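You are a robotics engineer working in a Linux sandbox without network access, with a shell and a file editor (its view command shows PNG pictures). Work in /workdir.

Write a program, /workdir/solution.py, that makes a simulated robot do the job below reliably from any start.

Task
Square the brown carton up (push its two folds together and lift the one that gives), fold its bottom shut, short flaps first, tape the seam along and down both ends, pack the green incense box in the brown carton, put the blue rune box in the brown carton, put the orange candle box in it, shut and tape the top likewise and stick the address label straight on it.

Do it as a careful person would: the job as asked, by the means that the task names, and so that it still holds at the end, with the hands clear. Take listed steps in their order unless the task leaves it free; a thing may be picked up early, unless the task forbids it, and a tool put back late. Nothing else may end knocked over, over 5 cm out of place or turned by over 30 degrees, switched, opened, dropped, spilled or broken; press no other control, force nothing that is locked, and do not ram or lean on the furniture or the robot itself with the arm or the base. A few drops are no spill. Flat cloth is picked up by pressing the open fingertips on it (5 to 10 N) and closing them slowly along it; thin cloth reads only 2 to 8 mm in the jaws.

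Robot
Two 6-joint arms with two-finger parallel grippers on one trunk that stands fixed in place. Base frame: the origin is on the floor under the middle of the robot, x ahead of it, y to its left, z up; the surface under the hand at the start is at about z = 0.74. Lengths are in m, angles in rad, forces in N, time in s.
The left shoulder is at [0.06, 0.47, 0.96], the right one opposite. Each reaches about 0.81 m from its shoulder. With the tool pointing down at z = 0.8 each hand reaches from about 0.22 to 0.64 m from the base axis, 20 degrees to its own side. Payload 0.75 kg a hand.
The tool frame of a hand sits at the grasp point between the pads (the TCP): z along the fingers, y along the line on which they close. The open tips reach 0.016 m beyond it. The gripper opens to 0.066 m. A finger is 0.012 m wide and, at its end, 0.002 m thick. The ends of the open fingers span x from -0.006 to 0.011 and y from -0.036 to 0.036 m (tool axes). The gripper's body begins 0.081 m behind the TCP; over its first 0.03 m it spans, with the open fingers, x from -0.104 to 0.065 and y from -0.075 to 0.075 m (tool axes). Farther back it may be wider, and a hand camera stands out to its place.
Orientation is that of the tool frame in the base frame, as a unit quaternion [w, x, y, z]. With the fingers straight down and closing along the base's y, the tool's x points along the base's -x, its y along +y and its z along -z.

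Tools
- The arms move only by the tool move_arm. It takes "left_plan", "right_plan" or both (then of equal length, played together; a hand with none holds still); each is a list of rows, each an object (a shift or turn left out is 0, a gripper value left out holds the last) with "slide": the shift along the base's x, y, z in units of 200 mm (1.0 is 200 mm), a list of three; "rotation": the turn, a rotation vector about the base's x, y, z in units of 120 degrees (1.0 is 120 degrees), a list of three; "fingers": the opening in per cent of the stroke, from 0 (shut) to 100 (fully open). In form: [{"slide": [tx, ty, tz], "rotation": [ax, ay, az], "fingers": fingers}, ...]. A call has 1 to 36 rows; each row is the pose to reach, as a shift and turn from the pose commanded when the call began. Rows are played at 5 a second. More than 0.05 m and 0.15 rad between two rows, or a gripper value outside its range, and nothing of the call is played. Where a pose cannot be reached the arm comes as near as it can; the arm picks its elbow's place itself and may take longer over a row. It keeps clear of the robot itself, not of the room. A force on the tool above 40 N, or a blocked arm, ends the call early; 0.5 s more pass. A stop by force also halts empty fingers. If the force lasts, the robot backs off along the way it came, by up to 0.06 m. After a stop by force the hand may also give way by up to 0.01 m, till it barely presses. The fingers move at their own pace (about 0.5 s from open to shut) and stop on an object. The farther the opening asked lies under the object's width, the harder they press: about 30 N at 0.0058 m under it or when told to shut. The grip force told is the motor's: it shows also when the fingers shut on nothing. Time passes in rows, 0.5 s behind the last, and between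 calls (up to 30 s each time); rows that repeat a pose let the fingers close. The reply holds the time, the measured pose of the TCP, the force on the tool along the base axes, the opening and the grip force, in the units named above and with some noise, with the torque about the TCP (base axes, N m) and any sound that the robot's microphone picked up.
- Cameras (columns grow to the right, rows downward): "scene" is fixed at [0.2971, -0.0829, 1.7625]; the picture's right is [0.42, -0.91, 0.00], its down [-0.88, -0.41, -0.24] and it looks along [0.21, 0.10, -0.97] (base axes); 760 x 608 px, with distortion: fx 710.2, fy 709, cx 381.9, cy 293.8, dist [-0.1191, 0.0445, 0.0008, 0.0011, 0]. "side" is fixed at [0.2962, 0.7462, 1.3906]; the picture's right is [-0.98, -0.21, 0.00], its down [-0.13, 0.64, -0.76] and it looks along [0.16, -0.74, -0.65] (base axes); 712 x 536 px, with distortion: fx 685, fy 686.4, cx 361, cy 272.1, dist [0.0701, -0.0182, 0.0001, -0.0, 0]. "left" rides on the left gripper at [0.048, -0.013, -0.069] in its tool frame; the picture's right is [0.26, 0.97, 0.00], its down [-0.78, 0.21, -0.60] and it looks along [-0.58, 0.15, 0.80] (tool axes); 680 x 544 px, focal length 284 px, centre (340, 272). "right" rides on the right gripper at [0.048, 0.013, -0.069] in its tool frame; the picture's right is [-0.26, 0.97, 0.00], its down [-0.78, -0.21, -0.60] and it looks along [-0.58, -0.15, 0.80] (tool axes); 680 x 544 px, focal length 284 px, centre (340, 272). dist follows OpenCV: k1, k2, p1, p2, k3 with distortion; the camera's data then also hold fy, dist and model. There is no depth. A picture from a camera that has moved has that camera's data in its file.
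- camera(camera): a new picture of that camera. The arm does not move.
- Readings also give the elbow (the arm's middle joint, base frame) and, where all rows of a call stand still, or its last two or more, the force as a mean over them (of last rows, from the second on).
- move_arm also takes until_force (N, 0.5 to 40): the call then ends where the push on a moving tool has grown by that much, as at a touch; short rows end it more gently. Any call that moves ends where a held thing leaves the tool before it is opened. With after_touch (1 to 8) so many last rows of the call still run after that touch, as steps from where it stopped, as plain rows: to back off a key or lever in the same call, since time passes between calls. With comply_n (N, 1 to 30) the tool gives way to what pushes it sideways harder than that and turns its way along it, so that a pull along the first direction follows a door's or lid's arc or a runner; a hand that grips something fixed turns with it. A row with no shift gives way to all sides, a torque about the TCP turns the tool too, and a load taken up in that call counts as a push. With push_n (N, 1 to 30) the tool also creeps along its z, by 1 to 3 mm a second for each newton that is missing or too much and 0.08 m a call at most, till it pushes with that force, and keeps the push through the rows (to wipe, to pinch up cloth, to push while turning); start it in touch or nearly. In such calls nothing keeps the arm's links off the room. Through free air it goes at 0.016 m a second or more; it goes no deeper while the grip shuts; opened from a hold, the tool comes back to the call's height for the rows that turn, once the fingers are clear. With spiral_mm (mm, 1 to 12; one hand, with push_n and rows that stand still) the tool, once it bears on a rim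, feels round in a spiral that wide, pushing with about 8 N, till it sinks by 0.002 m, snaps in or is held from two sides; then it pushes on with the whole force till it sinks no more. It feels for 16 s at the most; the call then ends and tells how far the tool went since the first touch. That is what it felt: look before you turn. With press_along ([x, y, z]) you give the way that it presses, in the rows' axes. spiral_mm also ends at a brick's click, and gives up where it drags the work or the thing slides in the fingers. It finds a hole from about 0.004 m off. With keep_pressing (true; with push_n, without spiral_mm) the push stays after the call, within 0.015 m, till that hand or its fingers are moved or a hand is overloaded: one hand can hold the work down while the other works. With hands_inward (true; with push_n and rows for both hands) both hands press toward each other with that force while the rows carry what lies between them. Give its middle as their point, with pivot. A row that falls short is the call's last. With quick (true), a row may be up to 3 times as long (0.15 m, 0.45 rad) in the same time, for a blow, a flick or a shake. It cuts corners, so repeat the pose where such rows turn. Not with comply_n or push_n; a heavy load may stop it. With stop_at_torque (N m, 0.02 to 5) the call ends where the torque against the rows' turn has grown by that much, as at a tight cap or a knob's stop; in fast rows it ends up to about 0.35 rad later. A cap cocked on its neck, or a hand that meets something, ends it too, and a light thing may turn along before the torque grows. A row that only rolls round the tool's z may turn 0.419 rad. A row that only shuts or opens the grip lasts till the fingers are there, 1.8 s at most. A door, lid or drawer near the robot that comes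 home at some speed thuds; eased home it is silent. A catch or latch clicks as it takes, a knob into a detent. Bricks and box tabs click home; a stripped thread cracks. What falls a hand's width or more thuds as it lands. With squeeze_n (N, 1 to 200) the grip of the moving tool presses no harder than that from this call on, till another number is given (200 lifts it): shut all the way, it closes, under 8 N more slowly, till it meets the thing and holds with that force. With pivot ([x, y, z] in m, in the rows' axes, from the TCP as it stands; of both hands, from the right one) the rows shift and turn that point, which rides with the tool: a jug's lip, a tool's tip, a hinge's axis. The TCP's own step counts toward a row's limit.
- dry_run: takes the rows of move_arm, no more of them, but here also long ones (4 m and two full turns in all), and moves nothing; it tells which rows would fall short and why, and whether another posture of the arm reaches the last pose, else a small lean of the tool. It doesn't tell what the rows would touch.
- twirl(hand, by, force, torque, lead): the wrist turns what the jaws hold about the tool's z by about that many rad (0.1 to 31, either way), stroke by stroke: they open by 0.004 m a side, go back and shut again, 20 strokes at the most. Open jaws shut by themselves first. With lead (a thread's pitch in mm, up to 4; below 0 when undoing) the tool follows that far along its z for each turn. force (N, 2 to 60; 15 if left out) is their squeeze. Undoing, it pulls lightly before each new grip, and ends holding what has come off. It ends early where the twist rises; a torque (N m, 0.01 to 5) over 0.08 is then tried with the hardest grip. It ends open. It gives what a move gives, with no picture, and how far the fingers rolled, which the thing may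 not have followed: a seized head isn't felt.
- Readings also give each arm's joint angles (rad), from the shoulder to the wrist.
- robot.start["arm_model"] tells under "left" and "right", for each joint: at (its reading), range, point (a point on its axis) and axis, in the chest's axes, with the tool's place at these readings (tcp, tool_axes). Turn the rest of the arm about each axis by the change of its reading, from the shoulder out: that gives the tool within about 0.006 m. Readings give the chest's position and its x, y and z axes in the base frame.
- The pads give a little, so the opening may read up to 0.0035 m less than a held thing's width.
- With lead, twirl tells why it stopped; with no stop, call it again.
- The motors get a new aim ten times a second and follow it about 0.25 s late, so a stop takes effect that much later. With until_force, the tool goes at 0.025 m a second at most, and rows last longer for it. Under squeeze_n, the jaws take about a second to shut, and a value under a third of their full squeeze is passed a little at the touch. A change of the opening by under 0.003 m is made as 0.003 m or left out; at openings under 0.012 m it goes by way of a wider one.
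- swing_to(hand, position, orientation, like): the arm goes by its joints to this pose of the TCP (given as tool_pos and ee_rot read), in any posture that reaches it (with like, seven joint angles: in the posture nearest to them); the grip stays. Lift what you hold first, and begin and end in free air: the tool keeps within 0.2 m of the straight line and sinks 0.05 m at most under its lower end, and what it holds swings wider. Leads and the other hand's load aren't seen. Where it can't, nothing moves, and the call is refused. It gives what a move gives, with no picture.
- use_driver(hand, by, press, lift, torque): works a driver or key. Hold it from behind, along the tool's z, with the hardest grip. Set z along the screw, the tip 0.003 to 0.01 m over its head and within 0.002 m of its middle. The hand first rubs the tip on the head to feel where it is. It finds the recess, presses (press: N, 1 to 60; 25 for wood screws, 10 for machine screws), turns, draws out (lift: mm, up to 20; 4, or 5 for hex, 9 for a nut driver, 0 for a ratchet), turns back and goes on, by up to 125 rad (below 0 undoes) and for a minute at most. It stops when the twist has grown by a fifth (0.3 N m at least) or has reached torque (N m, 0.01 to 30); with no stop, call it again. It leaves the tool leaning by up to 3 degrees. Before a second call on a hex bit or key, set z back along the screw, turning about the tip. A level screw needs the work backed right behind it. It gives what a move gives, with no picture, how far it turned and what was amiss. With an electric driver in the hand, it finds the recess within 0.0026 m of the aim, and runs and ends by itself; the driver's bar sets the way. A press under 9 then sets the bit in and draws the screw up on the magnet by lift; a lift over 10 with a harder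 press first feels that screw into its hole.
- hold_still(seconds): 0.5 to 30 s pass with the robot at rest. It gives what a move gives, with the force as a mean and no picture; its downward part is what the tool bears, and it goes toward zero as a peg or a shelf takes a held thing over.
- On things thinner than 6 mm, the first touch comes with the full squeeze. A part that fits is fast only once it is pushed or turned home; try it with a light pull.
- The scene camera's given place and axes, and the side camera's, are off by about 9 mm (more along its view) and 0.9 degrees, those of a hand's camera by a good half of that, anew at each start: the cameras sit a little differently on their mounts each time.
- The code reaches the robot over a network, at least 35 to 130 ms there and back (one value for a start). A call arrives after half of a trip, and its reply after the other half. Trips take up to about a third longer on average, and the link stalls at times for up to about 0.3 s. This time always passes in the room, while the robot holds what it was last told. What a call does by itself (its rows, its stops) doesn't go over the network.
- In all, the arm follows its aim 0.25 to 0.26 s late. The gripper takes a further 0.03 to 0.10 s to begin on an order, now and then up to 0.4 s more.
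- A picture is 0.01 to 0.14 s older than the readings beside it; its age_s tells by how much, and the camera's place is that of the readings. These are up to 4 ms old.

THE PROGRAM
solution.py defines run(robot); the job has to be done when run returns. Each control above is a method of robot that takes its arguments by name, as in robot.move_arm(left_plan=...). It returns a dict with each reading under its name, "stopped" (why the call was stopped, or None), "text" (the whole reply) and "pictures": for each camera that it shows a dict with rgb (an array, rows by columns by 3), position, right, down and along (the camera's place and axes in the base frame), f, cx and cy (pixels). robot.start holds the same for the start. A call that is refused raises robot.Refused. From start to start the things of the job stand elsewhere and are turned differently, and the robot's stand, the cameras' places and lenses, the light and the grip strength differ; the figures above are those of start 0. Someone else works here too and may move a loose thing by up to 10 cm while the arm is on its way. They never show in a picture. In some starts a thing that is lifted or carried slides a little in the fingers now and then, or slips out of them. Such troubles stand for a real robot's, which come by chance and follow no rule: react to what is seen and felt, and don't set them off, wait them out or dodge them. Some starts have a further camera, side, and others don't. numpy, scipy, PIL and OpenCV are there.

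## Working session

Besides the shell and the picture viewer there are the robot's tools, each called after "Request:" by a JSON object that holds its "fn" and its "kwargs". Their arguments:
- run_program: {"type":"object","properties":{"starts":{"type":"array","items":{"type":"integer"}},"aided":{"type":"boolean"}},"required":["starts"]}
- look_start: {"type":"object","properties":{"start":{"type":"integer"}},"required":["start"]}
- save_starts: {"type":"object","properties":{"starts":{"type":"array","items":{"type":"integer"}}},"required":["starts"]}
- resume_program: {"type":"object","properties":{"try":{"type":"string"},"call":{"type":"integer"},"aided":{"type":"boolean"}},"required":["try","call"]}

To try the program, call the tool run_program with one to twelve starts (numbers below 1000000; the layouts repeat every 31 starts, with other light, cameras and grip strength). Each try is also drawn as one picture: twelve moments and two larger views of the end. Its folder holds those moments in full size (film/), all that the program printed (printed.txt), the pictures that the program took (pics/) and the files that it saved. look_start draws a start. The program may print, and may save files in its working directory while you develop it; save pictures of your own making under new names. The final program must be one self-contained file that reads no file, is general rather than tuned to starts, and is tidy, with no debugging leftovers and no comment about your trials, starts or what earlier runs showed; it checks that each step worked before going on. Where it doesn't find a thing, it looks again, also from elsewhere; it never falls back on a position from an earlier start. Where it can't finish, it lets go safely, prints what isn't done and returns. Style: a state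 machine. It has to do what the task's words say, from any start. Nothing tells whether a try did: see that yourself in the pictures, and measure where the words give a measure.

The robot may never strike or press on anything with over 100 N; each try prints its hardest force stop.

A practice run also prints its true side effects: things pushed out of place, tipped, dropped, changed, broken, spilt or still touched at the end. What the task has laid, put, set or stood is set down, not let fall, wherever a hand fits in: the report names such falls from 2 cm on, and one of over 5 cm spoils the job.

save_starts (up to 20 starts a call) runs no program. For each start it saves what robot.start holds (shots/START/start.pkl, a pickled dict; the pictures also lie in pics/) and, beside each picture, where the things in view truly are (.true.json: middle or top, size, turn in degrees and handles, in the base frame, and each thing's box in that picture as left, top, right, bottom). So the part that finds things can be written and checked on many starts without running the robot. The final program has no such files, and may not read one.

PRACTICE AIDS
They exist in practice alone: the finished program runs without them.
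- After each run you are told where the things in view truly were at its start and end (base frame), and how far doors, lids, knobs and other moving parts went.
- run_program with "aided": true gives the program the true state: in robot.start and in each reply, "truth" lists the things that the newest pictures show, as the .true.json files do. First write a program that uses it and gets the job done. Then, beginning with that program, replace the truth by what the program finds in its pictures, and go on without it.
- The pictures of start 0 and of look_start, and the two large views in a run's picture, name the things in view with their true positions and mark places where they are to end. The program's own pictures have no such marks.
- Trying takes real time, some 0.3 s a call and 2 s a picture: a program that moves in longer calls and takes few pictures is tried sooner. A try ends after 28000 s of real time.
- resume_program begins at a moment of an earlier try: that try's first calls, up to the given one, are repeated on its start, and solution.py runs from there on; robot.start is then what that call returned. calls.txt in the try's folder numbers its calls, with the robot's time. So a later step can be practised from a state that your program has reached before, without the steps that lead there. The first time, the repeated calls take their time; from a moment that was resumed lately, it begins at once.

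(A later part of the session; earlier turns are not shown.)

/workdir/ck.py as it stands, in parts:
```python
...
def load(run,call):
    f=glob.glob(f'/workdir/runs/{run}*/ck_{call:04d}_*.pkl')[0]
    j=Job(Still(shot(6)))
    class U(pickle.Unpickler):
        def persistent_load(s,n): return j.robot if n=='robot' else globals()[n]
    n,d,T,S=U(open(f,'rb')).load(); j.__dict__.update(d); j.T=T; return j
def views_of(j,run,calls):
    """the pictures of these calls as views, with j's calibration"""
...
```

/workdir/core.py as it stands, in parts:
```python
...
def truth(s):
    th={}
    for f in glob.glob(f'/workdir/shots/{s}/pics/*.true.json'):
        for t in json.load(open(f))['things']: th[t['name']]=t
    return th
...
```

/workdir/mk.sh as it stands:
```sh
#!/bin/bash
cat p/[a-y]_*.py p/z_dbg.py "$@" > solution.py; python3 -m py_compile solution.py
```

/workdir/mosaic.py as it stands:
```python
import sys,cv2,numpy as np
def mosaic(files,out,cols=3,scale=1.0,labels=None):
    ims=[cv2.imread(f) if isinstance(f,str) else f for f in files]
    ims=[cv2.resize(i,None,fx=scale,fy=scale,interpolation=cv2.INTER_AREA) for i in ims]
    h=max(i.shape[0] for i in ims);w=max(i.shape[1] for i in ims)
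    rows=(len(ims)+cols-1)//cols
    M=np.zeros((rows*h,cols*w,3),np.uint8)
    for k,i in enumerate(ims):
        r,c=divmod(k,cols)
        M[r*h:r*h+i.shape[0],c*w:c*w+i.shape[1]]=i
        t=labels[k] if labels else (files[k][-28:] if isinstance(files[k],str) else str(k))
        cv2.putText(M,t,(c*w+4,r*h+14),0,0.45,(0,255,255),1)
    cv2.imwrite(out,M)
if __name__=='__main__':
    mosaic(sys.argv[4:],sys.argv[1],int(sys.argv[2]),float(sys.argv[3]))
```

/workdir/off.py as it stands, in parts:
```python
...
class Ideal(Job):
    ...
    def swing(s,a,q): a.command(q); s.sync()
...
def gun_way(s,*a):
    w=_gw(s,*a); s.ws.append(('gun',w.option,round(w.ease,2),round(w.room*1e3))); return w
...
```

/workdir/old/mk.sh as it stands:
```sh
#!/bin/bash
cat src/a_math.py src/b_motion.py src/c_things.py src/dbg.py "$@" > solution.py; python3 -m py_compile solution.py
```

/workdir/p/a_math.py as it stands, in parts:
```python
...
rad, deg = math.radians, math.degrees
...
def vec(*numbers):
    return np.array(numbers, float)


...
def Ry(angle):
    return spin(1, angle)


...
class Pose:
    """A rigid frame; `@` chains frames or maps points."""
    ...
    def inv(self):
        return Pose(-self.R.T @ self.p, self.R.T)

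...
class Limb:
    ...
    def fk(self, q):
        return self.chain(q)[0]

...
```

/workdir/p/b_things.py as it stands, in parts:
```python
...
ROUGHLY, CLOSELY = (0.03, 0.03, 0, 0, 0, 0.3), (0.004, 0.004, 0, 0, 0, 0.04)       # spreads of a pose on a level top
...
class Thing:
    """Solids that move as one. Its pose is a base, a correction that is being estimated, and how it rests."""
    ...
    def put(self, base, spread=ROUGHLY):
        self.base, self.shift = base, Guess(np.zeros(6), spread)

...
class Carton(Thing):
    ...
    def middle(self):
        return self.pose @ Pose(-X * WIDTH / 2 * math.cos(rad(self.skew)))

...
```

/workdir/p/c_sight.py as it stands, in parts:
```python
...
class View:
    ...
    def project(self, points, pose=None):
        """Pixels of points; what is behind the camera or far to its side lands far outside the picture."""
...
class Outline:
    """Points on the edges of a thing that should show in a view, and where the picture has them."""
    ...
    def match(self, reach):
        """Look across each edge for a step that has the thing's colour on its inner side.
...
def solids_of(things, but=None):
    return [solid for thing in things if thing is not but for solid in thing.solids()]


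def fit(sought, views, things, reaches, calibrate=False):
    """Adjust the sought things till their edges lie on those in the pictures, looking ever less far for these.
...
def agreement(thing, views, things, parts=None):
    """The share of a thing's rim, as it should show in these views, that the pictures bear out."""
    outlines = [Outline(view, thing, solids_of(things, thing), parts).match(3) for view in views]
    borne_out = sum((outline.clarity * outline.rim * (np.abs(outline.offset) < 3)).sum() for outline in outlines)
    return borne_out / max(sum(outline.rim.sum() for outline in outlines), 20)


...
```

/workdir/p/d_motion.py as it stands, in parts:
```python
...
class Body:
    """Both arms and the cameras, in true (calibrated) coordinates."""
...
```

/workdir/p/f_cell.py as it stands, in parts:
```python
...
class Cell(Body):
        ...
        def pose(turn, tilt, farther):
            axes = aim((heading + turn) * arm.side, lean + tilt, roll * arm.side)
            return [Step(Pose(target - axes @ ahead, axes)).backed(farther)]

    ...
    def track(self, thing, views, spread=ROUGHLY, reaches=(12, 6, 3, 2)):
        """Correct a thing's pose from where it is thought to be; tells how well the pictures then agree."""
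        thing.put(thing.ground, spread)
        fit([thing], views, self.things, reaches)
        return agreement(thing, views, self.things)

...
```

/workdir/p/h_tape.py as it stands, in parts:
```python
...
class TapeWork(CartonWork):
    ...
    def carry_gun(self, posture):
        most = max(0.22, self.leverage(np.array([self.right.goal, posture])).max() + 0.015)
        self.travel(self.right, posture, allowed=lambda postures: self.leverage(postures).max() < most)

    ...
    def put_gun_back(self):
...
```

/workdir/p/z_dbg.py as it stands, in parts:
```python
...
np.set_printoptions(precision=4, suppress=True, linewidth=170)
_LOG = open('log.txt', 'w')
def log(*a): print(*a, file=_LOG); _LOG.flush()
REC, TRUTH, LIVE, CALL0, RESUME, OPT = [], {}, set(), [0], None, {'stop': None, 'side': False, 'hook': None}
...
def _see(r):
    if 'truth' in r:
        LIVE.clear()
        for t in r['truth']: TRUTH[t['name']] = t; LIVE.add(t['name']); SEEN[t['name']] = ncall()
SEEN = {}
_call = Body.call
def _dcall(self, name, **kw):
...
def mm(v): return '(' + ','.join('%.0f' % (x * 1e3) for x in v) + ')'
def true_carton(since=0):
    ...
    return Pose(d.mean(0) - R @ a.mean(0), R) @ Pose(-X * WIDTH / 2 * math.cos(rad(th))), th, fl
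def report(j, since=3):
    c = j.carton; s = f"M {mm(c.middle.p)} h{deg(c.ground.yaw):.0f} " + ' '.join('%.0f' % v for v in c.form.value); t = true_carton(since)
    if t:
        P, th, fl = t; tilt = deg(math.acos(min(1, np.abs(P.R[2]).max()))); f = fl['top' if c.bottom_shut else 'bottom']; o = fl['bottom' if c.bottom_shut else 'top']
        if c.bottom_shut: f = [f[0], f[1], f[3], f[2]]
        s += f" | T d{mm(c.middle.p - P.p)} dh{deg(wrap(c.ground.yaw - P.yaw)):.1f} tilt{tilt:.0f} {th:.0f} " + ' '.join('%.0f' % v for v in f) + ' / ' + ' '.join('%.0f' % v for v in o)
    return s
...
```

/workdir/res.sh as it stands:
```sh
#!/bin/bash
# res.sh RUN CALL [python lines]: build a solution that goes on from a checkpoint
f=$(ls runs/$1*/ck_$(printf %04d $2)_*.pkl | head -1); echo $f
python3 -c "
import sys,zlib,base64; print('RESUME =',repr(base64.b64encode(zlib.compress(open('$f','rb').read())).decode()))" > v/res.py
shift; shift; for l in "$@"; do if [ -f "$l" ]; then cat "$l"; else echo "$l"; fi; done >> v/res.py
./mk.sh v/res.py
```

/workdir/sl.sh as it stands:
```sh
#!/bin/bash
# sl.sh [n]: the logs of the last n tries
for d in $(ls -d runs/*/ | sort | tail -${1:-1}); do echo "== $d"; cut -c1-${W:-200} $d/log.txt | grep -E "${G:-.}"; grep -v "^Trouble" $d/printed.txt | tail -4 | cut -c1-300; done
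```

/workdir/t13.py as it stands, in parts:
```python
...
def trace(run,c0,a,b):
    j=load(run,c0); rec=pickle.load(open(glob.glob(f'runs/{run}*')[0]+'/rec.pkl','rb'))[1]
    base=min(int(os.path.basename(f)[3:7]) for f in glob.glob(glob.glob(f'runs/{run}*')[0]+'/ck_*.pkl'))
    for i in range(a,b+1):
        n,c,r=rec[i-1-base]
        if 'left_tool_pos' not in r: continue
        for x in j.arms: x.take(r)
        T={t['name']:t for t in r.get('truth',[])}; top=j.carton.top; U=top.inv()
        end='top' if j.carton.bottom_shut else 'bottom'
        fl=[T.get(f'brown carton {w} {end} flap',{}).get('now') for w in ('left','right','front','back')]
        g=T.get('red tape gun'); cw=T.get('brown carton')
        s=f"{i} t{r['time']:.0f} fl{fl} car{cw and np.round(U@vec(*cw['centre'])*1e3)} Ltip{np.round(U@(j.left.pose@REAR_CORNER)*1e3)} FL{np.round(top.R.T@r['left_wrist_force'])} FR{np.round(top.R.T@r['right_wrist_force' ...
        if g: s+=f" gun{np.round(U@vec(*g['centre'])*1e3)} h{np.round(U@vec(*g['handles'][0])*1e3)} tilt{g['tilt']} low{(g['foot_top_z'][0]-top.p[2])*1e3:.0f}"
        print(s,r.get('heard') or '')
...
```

```bash
cd /workdir; cat core.py; cat > t14.py <<'E'
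exec(open('/workdir/ck.py').read())
ims=[]
for r,c,k in (('071_start6',186,199),('071_start33',186,194),('071_start42',218,232)):
    j=load(r,c); V=views_of(j,r,[k,k+2]); print([v.file for v in V])
    im=cv2.imread(V[0].file); s=cv2.imread(V[1].file); u=np.int32(V[1].project(j.right.pose.p)); s=np.pad(s,((300,300),(300,300),(0,0)))[u[1]+300-136:u[1]+300+136,u[0]+300-170:u[0]+300+170]
    ims.append(np.vstack([im,cv2.resize(s,None,fx=2,fy=2,interpolation=cv2.INTER_CUBIC)]))
cv2.imwrite('v/m.png',cv2.resize(np.hstack(ims),None,fx=0.8,fy=0.8,interpolation=cv2.INTER_AREA))
E
python3 t14.py
```

```text
"""offline loader of the program's parts"""
import glob,json,pickle,sys,os,time
for _f in sorted(glob.glob('/workdir/p/[a-y]_*.py')): exec(compile(open(_f).read(),_f,'exec'))
from mosaic import mosaic
np.set_printoptions(precision=4, suppress=True, linewidth=170)
class Still:
    class Refused(Exception): pass
    def __init__(s,start): s.start=start
def shot(n): return pickle.load(open(f'/workdir/shots/{n}/start.pkl','rb'))
def truth(s):
    th={}
    for f in glob.glob(f'/workdir/shots/{s}/pics/*.true.json'):
        for t in json.load(open(f))['things']: th[t['name']]=t
    return th
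def draw(view,things,scale=1,reach=2,others=None):
    im=np.clip(view.rgb[...,::-1],0,255); im=(255*(im/255.)**0.8).astype('u1').copy()
    im=cv2.resize(im,None,fx=scale,fy=scale,interpolation=cv2.INTER_CUBIC)
    for t in things:
        o=Outline(view,t,solids_of(others or things,t)).match(reach)
        for p,c,r in zip(o.pixels,o.clarity,o.rim):
            cv2.circle(im,tuple(np.int32((p+0.5)*scale*8-4)),8,((0,255,0) if r else (255,255,0)) if c>0.5 else (0,0,255),-1,shift=3)
    return im
def pic(f):
    d=json.load(open(f[:-4]+'.json')); d['rgb']=cv2.imread(f)[...,::-1].copy()
    for k in('position','right','down','along','dist'):
        if k in d: d[k]=np.array(d[k],float)
    return d
def replay(d,cls=None,upto=10**9):
    start,rec=pickle.load(open(d+'/rec.pkl','rb'))[:2]; start=dict(start,pictures={c:pic(f'{d}/pics/000_{c}.png') for c in('left','right','scene')})
    b=(cls or Cell)(Still(start)); views=[]; files=[f for f in sorted(glob.glob(d+'/pics/*.png'),key=lambda f:int(f.split('/')[-1].split('_')[0])) if '/000_' not in f]; T={t['name']:t for t in start.get('truth',[])}
    for i,(name,cam,r) in enumerate(rec[:upto]):
        if 'left_tool_pos' in r:
            for a in b.arms: a.take(r)
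        if name=='camera':
            views.append(View({'scene':b.scene,'left':b.left.camera,'right':b.right.camera}[cam],pic(files[len(views)]),b.arms)); views[-1].call=i+1; views[-1].truth={t['name']:t for t in r.get('truth',[])}
        for t in r.get('truth',[]): T.setdefault(t['name'],t)
    return b,views,T
def tground(t,turn=0): return flat_pose(t['centre'][0],t['centre'][1],rad(t['yaw']+turn))
DATA=['runs/063_start6']+sorted(glob.glob('runs/064_*'))
def log(*a): pass
def mm(v): return '(' + ','.join('%.0f' % (x * 1e3) for x in v) + ')'
def st(a): return ''
['/workdir/runs/071_start6/pics/230_left.png', '/workdir/runs/071_start6/pics/232_scene.png']
['/workdir/runs/071_start33/pics/225_left.png', '/workdir/runs/071_start33/pics/227_scene.png']
['/workdir/runs/071_start42/pics/263_left.png', '/workdir/runs/071_start42/pics/265_scene.png']
```

View /workdir/v/m.png

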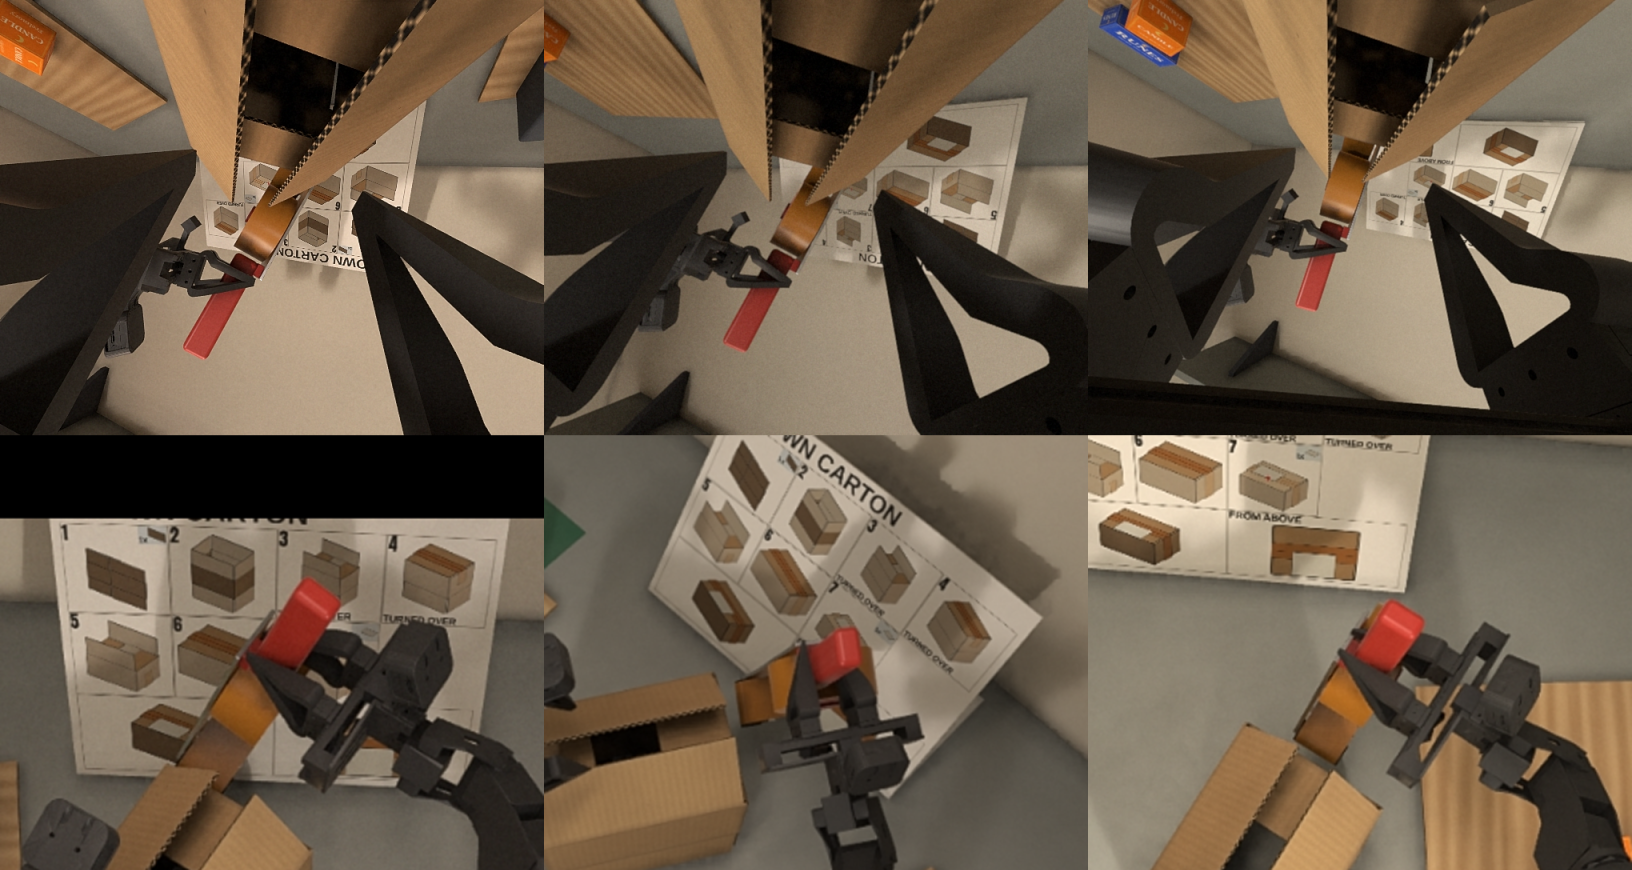

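```bash
cd /workdir; cat ed.py; cat > t14.py <<'E'
exec(open('/workdir/ck.py').read())
exec(open('/workdir/p/z_dbg.py').read().split("_call = Body.call")[0].replace("open('log.txt', 'w')","open('/dev/null','w')"))
src=open('/workdir/p/z_dbg.py').read(); exec(src[src.index('def tground'):src.index('def report')])
def showing(thing,views,others,parts=None):
    outlines = [Outline(view, thing, others, parts).match(5) for view in views]
    return sum(((o.clarity * np.exp(-(o.offset / 6) ** 2) - 0.35) * (0.6 + 0.4 * o.rim)).sum() for o in outlines)
for r,c,k in (('071_start6',186,199),('071_start33',186,194),('071_start42',218,232)):
    j=load(r,c); V=views_of(j,r,[k,k+1,k+2]); a=j.right
    TRUTH.clear(); 
    for v in V: _see({'truth':list(v.truth.values())})
    P=true_carton(99)[0]; t=TRUTH['red tape gun']
    j.track(j.carton,V,CLOSELY,(8,4,2))
    for name,vs in (('L',V[:1]),('R',V[1:2]),('S',V[2:]),('RS',V[1:]),('LS',V[::2]),('LRS',V)):
        held=Thing('g',j.gun.parts,a.grasp); pin=Pose((0.003,0,-0.024)); sc=[]
        angles=np.radians(np.r_[-30:31:3])
        for an in angles:
            held.put(a.pose@pin@Pose(R=Ry(an))@pin.inv()); sc.append(showing(held,vs,solids_of(j.things)))
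        an=angles[np.argmax(sc)]; held.put(a.pose@pin@Pose(R=Ry(an))@pin.inv(),(0.006,0.003,0.006,0.025,0.06,0.025)); fit([held],vs,j.things,(8,4,2))
        M=j.carton.middle.inv()@held.pose
        dc=M@vec(-0.141,0.05,0)-P.inv()@vec(*t['centre']); dh=M@vec(-0.235,0.032,0)-P.inv()@vec(*t['handles'][0])
        print(r,name,'scan %.0f'%deg(an),np.sort(sc)[::-1][[0,3]].round(0),(held.shift.value*[1e3,1e3,1e3,57,57,57]).round(1),'ag',[round(float(agreement(held,[v],j.things)),2) for v in V],'dc',mm(dc),'dh',mm(dh),'roller',mm(dc+(dc-dh)*1.5))
E
python3 t14.py
```

```text
def sub(f,a,b):
    f='/workdir/p/'+[x for x in __import__('os').listdir('/workdir/p') if x.startswith(f)][0]
    s=open(f).read(); assert s.count(a)==1,(f,a,s.count(a)); open(f,'w').write(s.replace(a,b))
def between(f,a,b,new):
    """replace from the start of a up to the start of b"""
    f='/workdir/p/'+[x for x in __import__('os').listdir('/workdir/p') if x.startswith(f)][0]
    s=open(f).read(); assert s.count(a)==1,(f,a,s.count(a)); i=s.index(a); j=s.index(b,i+1) if b else len(s); open(f,'w').write(s[:i]+new+s[j:])
071_start6 L scan -18 [24. -8.] [ 5.8  0.5 -0.2 -0.4 -0.5  0.3] ag [0.67, 0.29, 0.62] dc (-0,3,1) dh (-0,3,2) roller (-1,2,0)
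071_start6 R scan -15 [-4. -6.] [ 0.3 -0.1  0.1  0.1 -1.2  0.8] ag [0.53, 0.35, 0.5] dc (-1,6,5) dh (-1,3,7) roller (1,11,2)
071_start6 S scan -18 [32.  3.] [ 4.4  1.7  0.7 -0.2 -0.5 -0.9] ag [0.7, 0.24, 0.8] dc (-0,3,3) dh (2,3,3) roller (-4,3,3)
071_start6 RS scan -18 [26. -2.] [ 0.3  0.2  1.  -0.2 -0.5  0.4] ag [0.65, 0.29, 0.75] dc (-1,4,7) dh (-1,4,7) roller (-1,4,5)
071_start6 LS scan -18 [56. -5.] [ 7.   0.9  0.2 -0.1 -0.3 -0.4] ag [0.77, 0.32, 0.79] dc (-1,2,0) dh (1,2,1) roller (-3,2,-1)
071_start6 LRS scan -18 [ 51. -10.] [ 6.5  0.3  0.2 -0.1 -0.4  0.4] ag [0.72, 0.34, 0.77] dc (-0,3,0) dh (-1,3,1) roller (-0,2,-1)
071_start33 L scan -18 [11. -9.] [ 1.9  1.  -2.  -0.   1.5  0.3] ag [0.59, 0.38, 0.63] dc (5,1,7) dh (4,1,8) roller (6,0,7)
071_start33 R scan -18 [-2. -5.] [ 2.8 -0.1 -0.5 -0.1  0.9 -0.6] ag [0.49, 0.39, 0.64] dc (3,-1,8) dh (3,-0,8) roller (2,-3,8)
071_start33 S scan -18 [20.  6.] [ 1.3  1.1 -3.9 -0.3  1.1 -0.8] ag [0.57, 0.28, 0.62] dc (4,2,7) dh (5,3,7) roller (2,1,7)
071_start33 RS scan -18 [18.  3.] [ 2.2  1.5 -4.2 -0.1  1.1 -0.7] ag [0.6, 0.33, 0.68] dc (4,2,6) dh (5,3,6) roller (3,1,6)
071_start33 LS scan -18 [31. -3.] [ 4.1  1.3 -4.5 -0.1  0.7 -0.5] ag [0.63, 0.36, 0.65] dc (4,1,4) dh (5,2,4) roller (4,-1,5)
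071_start33 LRS scan -18 [29. -6.] [ 1.8  1.5 -3.9 -0.1  0.7 -0.9] ag [0.61, 0.3, 0.65] dc (4,2,7) dh (5,3,7) roller (3,-0,7)
071_start42 L scan -3 [ 6. -5.] [ 8.6 -0.5 -5.  -0.2 -2.6 -0.3] ag [0.81, 0.17, 0.7] dc (1,1,-0) dh (4,-1,-0) roller (-2,4,-0)
071_start42 R scan 30 [-6. -8.] [0. 0. 0. 0. 0. 0.] ag [0.16, 0.0, 0.01] dc (3,28,6) dh (4,-31,-6) roller (2,115,24)
071_start42 S scan -9 [18.  3.] [-1.7 -0.7 -3.9 -0.5  3.  -0.1] ag [0.55, 0.18, 0.74] dc (1,2,12) dh (3,1,12) roller (-2,4,12)
071_start42 RS scan -9 [11. -6.] [ 5.8 -2.2 -4.9 -0.7  2.8  0.7] ag [0.62, 0.32, 0.76] dc (0,1,4) dh (1,-0,4) roller (-1,2,4)
071_start42 LS scan -6 [18. -2.] [ 0.9 -1.2 -4.3 -0.6  0.3  0.5] ag [0.63, 0.15, 0.76] dc (1,2,8) dh (2,-0,8) roller (-1,5,8)
071_start42 LRS scan -6 [  9. -10.] [ 5.2 -1.7 -4.7 -0.7  0.3  0.9] ag [0.61, 0.35, 0.79] dc (1,1,4) dh (2,-1,4) roller (0,4,4)
```

```bash
cd /workdir; sed -n '212,214p' runs/071_start33/calls.txt | cut -c1-600; sed -n '248,249p' runs/071_start42/calls.txt | cut -c1-600; cat > t15.py <<'E'
exec(open('/workdir/ck.py').read())
for r,c,c2 in (('071_start33',211,213),('071_start42',247,249)):
    j=load(r,c); a=j.right; print('from',a.goal)
    way=j.gun_way(j.gun_home,[a.grasp]); print('to',way.postures[-1])
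    k=load(r,c2); print('at',k.right.read,'goal',k.right.goal, k.right.pose.p)
    j.play=lambda plans,opening=None: [ (print(' play',len(p),p[-1][0]),setattr(x,'goal',p[-1][0])) for x,p in plans.items()]
    j.swing=lambda x,q:(print(' swing',q,x.fk(q).p),setattr(x,'goal',q))
    j.carry_gun(way.postures[-1])
E
python3 t15.py; cat off.py
```

```text
212 425.3 s move_arm
213 427.6 s move_arm
214 429.3 s move_arm
248 463.6 s move_arm
249 465.9 s move_arm
from [ 1.2344  0.3928  1.3595  0.989  -0.2795 -1.3036]
to [-0.3146  0.2823  2.0664  1.5514  0.5529 -0.1768]
at [ 0.5479 -0.0141  1.5665  0.974  -0.2342 -1.058 ] goal [ 0.007   0.1775  1.8714  1.351   0.2634 -0.5429] [ 0.5488 -0.2178  1.2971]
 play 6 [ 0.543   0.0027  1.5464  1.017  -0.2193 -1.153 ]
 swing [ 0.007   0.1775  1.8714  1.351   0.2634 -0.5429] [ 0.603  -0.4141  1.0075]
 play 4 [-0.3146  0.2823  2.0664  1.5514  0.5529 -0.1768]
from [ 1.3128 -0.1359  2.0785  0.5404 -0.4107 -0.8715]
to [-0.2704  0.25    2.0927  1.806   0.5454 -0.6026]
at [ 0.46   -0.3636  2.1297  0.8871 -0.2093 -0.726 ] goal [-0.0149 -0.0851  2.1219  1.5805  0.262  -0.5397] [ 0.4721 -0.3027  1.19  ]
 play 8 [ 0.4516 -0.3689  2.1294  0.944  -0.1855 -0.776 ]
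 swing [-0.0149 -0.0851  2.1219  1.5805  0.262  -0.5397] [ 0.5398 -0.4231  1.0401]
 play 5 [-0.2704  0.25    2.0927  1.806   0.5454 -0.6026]
"""offline feasibility: the job with ideal outcomes on the true layouts"""
exec(open('/workdir/core.py').read())
import traceback
def layout(n):
    f=f'/workdir/v/lay{n}.pkl'
    if not os.path.exists(f):
        s=shot(n); b=Cell(Still(s)); v=View(b.scene,s['pictures']['scene'],b.arms); e=table_edge(v); b.edge=e
        ok=b.search(b.leaflet,[v],(e+0.47,0),0.15,np.radians(np.r_[-36:37:6])); g=b.leaflet.ground
        T=truth(n); P={}
        for th in b.boxes+[b.feeder,b.gun,b.carton]+b.trays:
            if TNAME.get(th.name,th.name) in T: th.put(true_ground(th,T))
            else:
                sh=b.search(th,[v],*(((b.feeder,b.gun)[b.trays.index(th)].centre,0.13) if th in b.trays else ((0.5,0),0.7))); print(n,'perceived',th.name,round(sh,2))
                if th is b.carton: b.orient_flat_carton(v)
            b.things.append(th); P[th.name]=(*th.ground.p[:2],th.ground.yaw)
        pickle.dump((e,g.p[0],g.p[1],g.yaw,ok,P,{k:x for k,x in s.items() if k!='pictures'}),open(f,'wb'))
    return pickle.load(open(f,'rb'))
TURN={'brown carton':180,'label feeder':90}; TNAME={'label feeder':'address label','tape gun':'red tape gun'}
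def true_ground(th,T):
    g=tground(T[TNAME.get(th.name,th.name)],TURN.get(th.name,0))
    return g@Pose((0.141,-0.05,0)) if th.name=='tape gun' else g
START=shot(6)
class Ideal(Job):
    def __init__(s,n):
        s.lay=layout(n); super().__init__(Still(dict(s.lay[6],pictures=START['pictures']))); s.notes=[]
        for a in s.arms: a.camera.mount=MOUNT[a.hand]
    def sync(s,opening=None,arms=()):
        for a in s.arms: a.read=a.goal.copy()
        for a in arms:
            if opening is not None: a.width=max(opening,0.0035) if opening==0 else opening
    def swing(s,a,q): a.command(q); s.sync()
    def play(s,plans,opening=None,**k):
        for a,p in plans.items(): a.command(*p[-1])
        s.sync(opening,plans)
    def take(s,arm,thing,grasp,least): super().take(arm,thing,grasp,0); arm.width=least+0.007
    def feel(s,steps,h,p): return {a:0. for a in steps}
    def picture(s,c): return None
    def confirm(s,*a): pass
    def regrasp(s,*a): return 1
    def spot(s,t): s.visit(s.arm_for(t),t.centre)
    def watch(s,**angles):
        s.carton.expect(**angles); s.carton.expect(); n=[len(s.glance(a,s.carton.middle.p+Z*0.03,0.38,-75,38)) for a in s.arms if not a.thing]
        if 0 in n: s.notes.append('noview')
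    def survey(s):
        e,x,y,yaw,ok,T,_=s.lay; s.edge=e; s.leaflet.put(flat_pose(x,y,yaw)); s.things=[s.leaflet]
        for th in s.boxes+[s.feeder,s.gun,s.carton]+s.trays: th.put(flat_pose(*T[th.name])); s.things.append(th)
    def plan(s,*a,**k):
        w=super().plan(*a,**k); s.ws.append((a[0].hand[0],w.option,round(w.ease,2),round(w.room*1e3))); return w
_bw=best_way; WHY=[]
def best_way(arm,make,options,room,*a,**k):
    w=_bw(arm,make,options,room,*a,**k)
    if w is None: WHY[:]=[arm,make,options,room]
    return w
_cl=clearance; LAST=[]
def clearance(*a): LAST[:]=a; return _cl(*a)
def culprit():
    (m,r),solids,touch_,other=(list(LAST)+[(),None])[:4] if len(LAST)==2 else (list(LAST)+[None])[:4]; best=(9,)
    for sol,f in [(x,0) for x in solids]+[(x,FINGERTIPS) for x in touch_]:
        d=(sol.distance(m)-r); d[:,:f]=9; i,k=np.unravel_index(d.argmin(),d.shape)
        if d[i,k]<best[0]: best=(d[i,k],f'ball {k-28} vs {sol.colour} {sol.pose.p.round(2)} {d[i,k]*1e3:.0f}')
    return best[1]
def why(n=4):
    arm,make,options,room=WHY; out=[]
    for o in options:
        st=make(*o); poses=[x.pose for x in st[:1]+filled(st,[3]*len(st))]
        for b in(1,-1):
            q=arm.ik(poses,b); m=np.c_[q-RANGE[:,0],RANGE[:,1]-q,np.abs(q[:,4])-STRAIGHT_WRIST]; i,k=np.unravel_index(m.argmin(),m.shape); e=ease(q); r=room(q) if e>-0.3 else np.array([-1.])
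            out.append((min(e,0.05)+min(r.min(),0.005)*10,f'   {o} bend {b} ease {e:.2f} at {i/3:.1f}/{len(st)} {"lo hi st".split()[k//6]}{k%6} room {r.min()*1e3:.0f} at {r.argmin()/3:.1f} '+(culprit() if e>-0.3 else '')))
    for x in sorted(out,reverse=True)[:n]: print(x[1])
_gw=Job.gun_way
def gun_way(s,*a):
    w=_gw(s,*a); s.ws.append(('gun',w.option,round(w.ease,2),round(w.room*1e3))); return w
Job.gun_way=gun_way
_b=Cell(Still(START)); MOUNT={a.hand:a.camera.mount for a in _b.arms}
def go(n,verbose=False,upto=None,job=None):
    j=job or Ideal(n); j.ws=[]; seq=[]; t0=time.process_time(); st=None
    try:
        for i in range(36):
            st=j.due()
            if st is State.DONE or (upto and upto(j,st)): break
            j.ws=[]; WHY.clear(); t=time.process_time(); j.do(st); seq.append(st.name)
            if verbose: print(st.name,'%.1fs'%(time.process_time()-t),j.ws[-4:],j.notes); j.notes=[]
    except Trouble as e:
        tb=traceback.extract_tb(e.__traceback__); print(n,'FAIL',len(seq),st.name,e,[f.name+':'+str(f.lineno) for f in tb[2:]][-4:]); WHY and why(4 if verbose else 1); return j
    if not upto: print(n,st.name,len(seq),'%.0fs'%(time.process_time()-t0),set(j.notes))
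    return j
if __name__=='__main__':
    ns=[int(x) for x in sys.argv[1:]]
    for n in ns: go(n,len(ns)==1)
```

```bash
cd /workdir; cat > v/x.py <<'E'
def hook(j):
    a=j.right
    try: j.put_gun_back()
    except Trouble as e: log('T',e)
    a.goal=a.asked=a.q; q0=a.q.copy(); q1=vec(0.007,0.1775,1.8714,1.351,0.2634,-0.5429); log(q0)
    def sw(name,q):
        try: j.swing(a,q); log(name,'ok',a.q,q); return True
        except Trouble as e: log(name,e); return False
    if sw('again',q1): sw('back',q0)
    for t in (0.9,0.75,0.5,0.25):
        if sw('t%.2f'%t,q0+(q1-q0)*t): sw('back',q0)
    q=q0.copy(); q[4]=0.25
    if sw('nod',q): sw('on',q1)
OPT['hook']=hook
E
./res.sh 071_start33 211 v/x.py
```

```text
runs/071_start33/ck_0211_PUT_GUN.pkl
```

Request:
{"fn": "resume_program", "kwargs": {"try": "071_start33", "call": 211, "aided": true}}

```text
start 33: the program ran to its end; ended at 435 s after 12 calls; force stops 0; side effects: order gun is still touched; order gun does not stay where it was left; picture: runs/072_start33/film.png
truly, at the start (base frame, m): brown carton middle [0.465, 0.085, 0.742], turned -90.0 degrees; green incense box middle [0.387, 0.382, 0.762], turned -86.0 degrees; brown carton inside top [0.42, 0.085, 0.818], turned -90.0 degrees; blue rune box middle [0.434, -0.542, 0.765], turned -16.0 degrees; orange candle box middle [0.438, -0.441, 0.774], turned -5.0 degrees; address label middle [0.522, 0.383, 0.824], turned -89.0 degrees; brown carton left bottom flap middle [0.38, 0.12, 0.748], turned to 0.0 degrees (shut 90.0, open 0.0); brown carton front bottom flap middle [0.376, 0.085, 0.742], turned to 0.0 degrees (shut 90.0, open 0.0); brown carton left wall middle [0.465, 0.12, 0.748], turned to 2.0 degrees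 (shut 90.0, open 0.0); brown carton back bottom flap middle [0.376, -0.065, 0.751], turned to 0.0 degrees (shut 90.0, open 0.0); brown carton left top flap middle [0.55, 0.12, 0.748], turned to 0.0 degrees (shut 90.0, open 0.0); brown carton back wall middle [0.465, -0.065, 0.751], turned to 178.0 degrees (shut 90.0, open 0.0); brown carton front top flap middle [0.554, 0.085, 0.742], turned to 0.0 degrees (shut 90.0, open 0.0); brown carton back top flap middle [0.554, -0.065, 0.751], turned to 0.0 degrees (shut 90.0, open 0.0); order board middle [0.487, 0.383, 0.744], turned -89.0 degrees; label feeder middle [0.548, 0.384, 0.786], turned -90.0 degrees
truly, at the end (base frame, m): brown carton middle [0.442, -0.051, 0.866], turned -32.0 degrees; green incense box middle [0.387, 0.382, 0.762], turned -86.0 degrees; brown carton inside top [0.482, 0.014, 0.911], turned -32.0 degrees; blue rune box middle [0.434, -0.542, 0.765], turned -16.0 degrees; orange candle box middle [0.438, -0.441, 0.774], turned -5.0 degrees; address label middle [0.522, 0.383, 0.824], turned -89.0 degrees; brown carton back bottom flap middle [0.505, 0.046, 0.917], turned to 90.2 degrees (shut 90.0, open 0.0); red tape gun middle [0.559, -0.388, 0.976], turned 126.0 degrees; brown carton right bottom flap middle [0.546, -0.025, 0.913], turned to 89.9 degrees (shut 90.0, open 0.0); brown carton back wall middle [0.525, 0.078, 0.866], turned to 90.9 degrees (shut 90.0, open 0.0); brown carton front bottom flap middle [0.462, -0.018, 0.917], turned to 90.2 degrees (shut 90.0, open 0.0); brown carton left bottom flap middle [0.421, 0.053, 0.913], turned to 89.9 degrees (shut 90.0, open 0.0); brown carton right wall middle [0.578, -0.046, 0.866], turned to 89.1 degrees (shut 90.0, open 0.0);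 brown carton left wall middle [0.389, 0.074, 0.866], turned to 89.1 degrees (shut 90.0, open 0.0); brown carton back top flap middle [0.525, 0.078, 0.778], turned to 0.5 degrees (shut 90.0, open 0.0); brown carton front top flap middle [0.442, -0.05, 0.778], turned to 1.6 degrees (shut 90.0, open 0.0)
truly, parts that move: brown carton left bottom flap turns from 90 (shut) to 0 (open) degrees: 0 at the start, -21.5 to 95.7 on the way, 89.9 at the end; brown carton front bottom flap turns from 90 (shut) to 0 (open) degrees: 0 at the start, -1.5 to 90.3 on the way, 90.2 at the end; brown carton left wall turns from 90 (shut) to 0 (open) degrees: 2 at the start, 2 to 109.1 on the way, 89.1 at the end; brown carton back bottom flap turns from 90 (shut) to 0 (open) degrees: 0 at the start, -1.4 to 90.3 on the way, 90.2 at the end; brown carton left top flap turns from 90 (shut) to 0 (open) degrees: 0 at the start, 0 to 0 on the way, 0 at the end; brown carton back wall turns from 90 (shut) to 0 (open) degrees: 178 at the start, 70.9 to 178 on the way, 90.9 at the end; brown carton front top flap turns from 90 (shut) to 0 (open) degrees: 0 at the start, -6.7 to 3 on the way, 1.6 at the end; brown carton back top flap turns from 90 (shut) to 0 (open) degrees: 0 at the start, -0.7 to 10.5 on the way, 0.5 at the end
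```

```bash
cd /workdir; ./sl.sh 1
```

```text
== runs/072_start33/
  #213 swing_to was refused: it found no way there; nothing moved
T swing_to was refused: it found no way there; nothing moved
[ 0.5435 -0.0177  1.5656  0.9812 -0.2325 -1.1265]
  #214 swing_to was refused: it found no way there; nothing moved
again swing_to was refused: it found no way there; nothing moved
  #215 swing_to was refused: it found no way there; nothing moved
t0.90 swing_to was refused: it found no way there; nothing moved
t0.75 ok [ 0.1428  0.0972  1.7743  1.1831  0.1344 -0.6305] [ 0.1411  0.1287  1.795   1.2586  0.1394 -0.6888]
back ok [ 0.5491 -0.0277  1.5694  0.9653 -0.2309 -1.1225] [ 0.5435 -0.0177  1.5656  0.9812 -0.2325 -1.1265]
t0.50 ok [ 0.2658  0.0678  1.7191  1.1641  0.0152 -0.8335] [ 0.2753  0.0799  1.7185  1.1661  0.0155 -0.8347]
back ok [ 0.5505 -0.029   1.5687  0.9702 -0.2305 -1.1265] [ 0.5435 -0.0177  1.5656  0.9812 -0.2325 -1.1265]
t0.25 ok [ 0.4029  0.0184  1.6432  1.0841 -0.1117 -0.9935] [ 0.4094  0.0311  1.6421  1.0737 -0.1085 -0.9806]
back ok [ 0.5516 -0.0265  1.5658  0.9843 -0.2287 -1.1495] [ 0.5435 -0.0177  1.5656  0.9812 -0.2325 -1.1265]
nod ok [ 0.5493 -0.026   1.5638  0.963   0.2465 -1.1245] [ 0.5435 -0.0177  1.5656  0.9812  0.25   -1.1265]
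on ok [ 0.0055  0.1666  1.8712  1.337   0.2689 -0.5155] [ 0.007   0.1775  1.8714  1.351   0.2634 -0.5429]
calls 223 cpu 1
```

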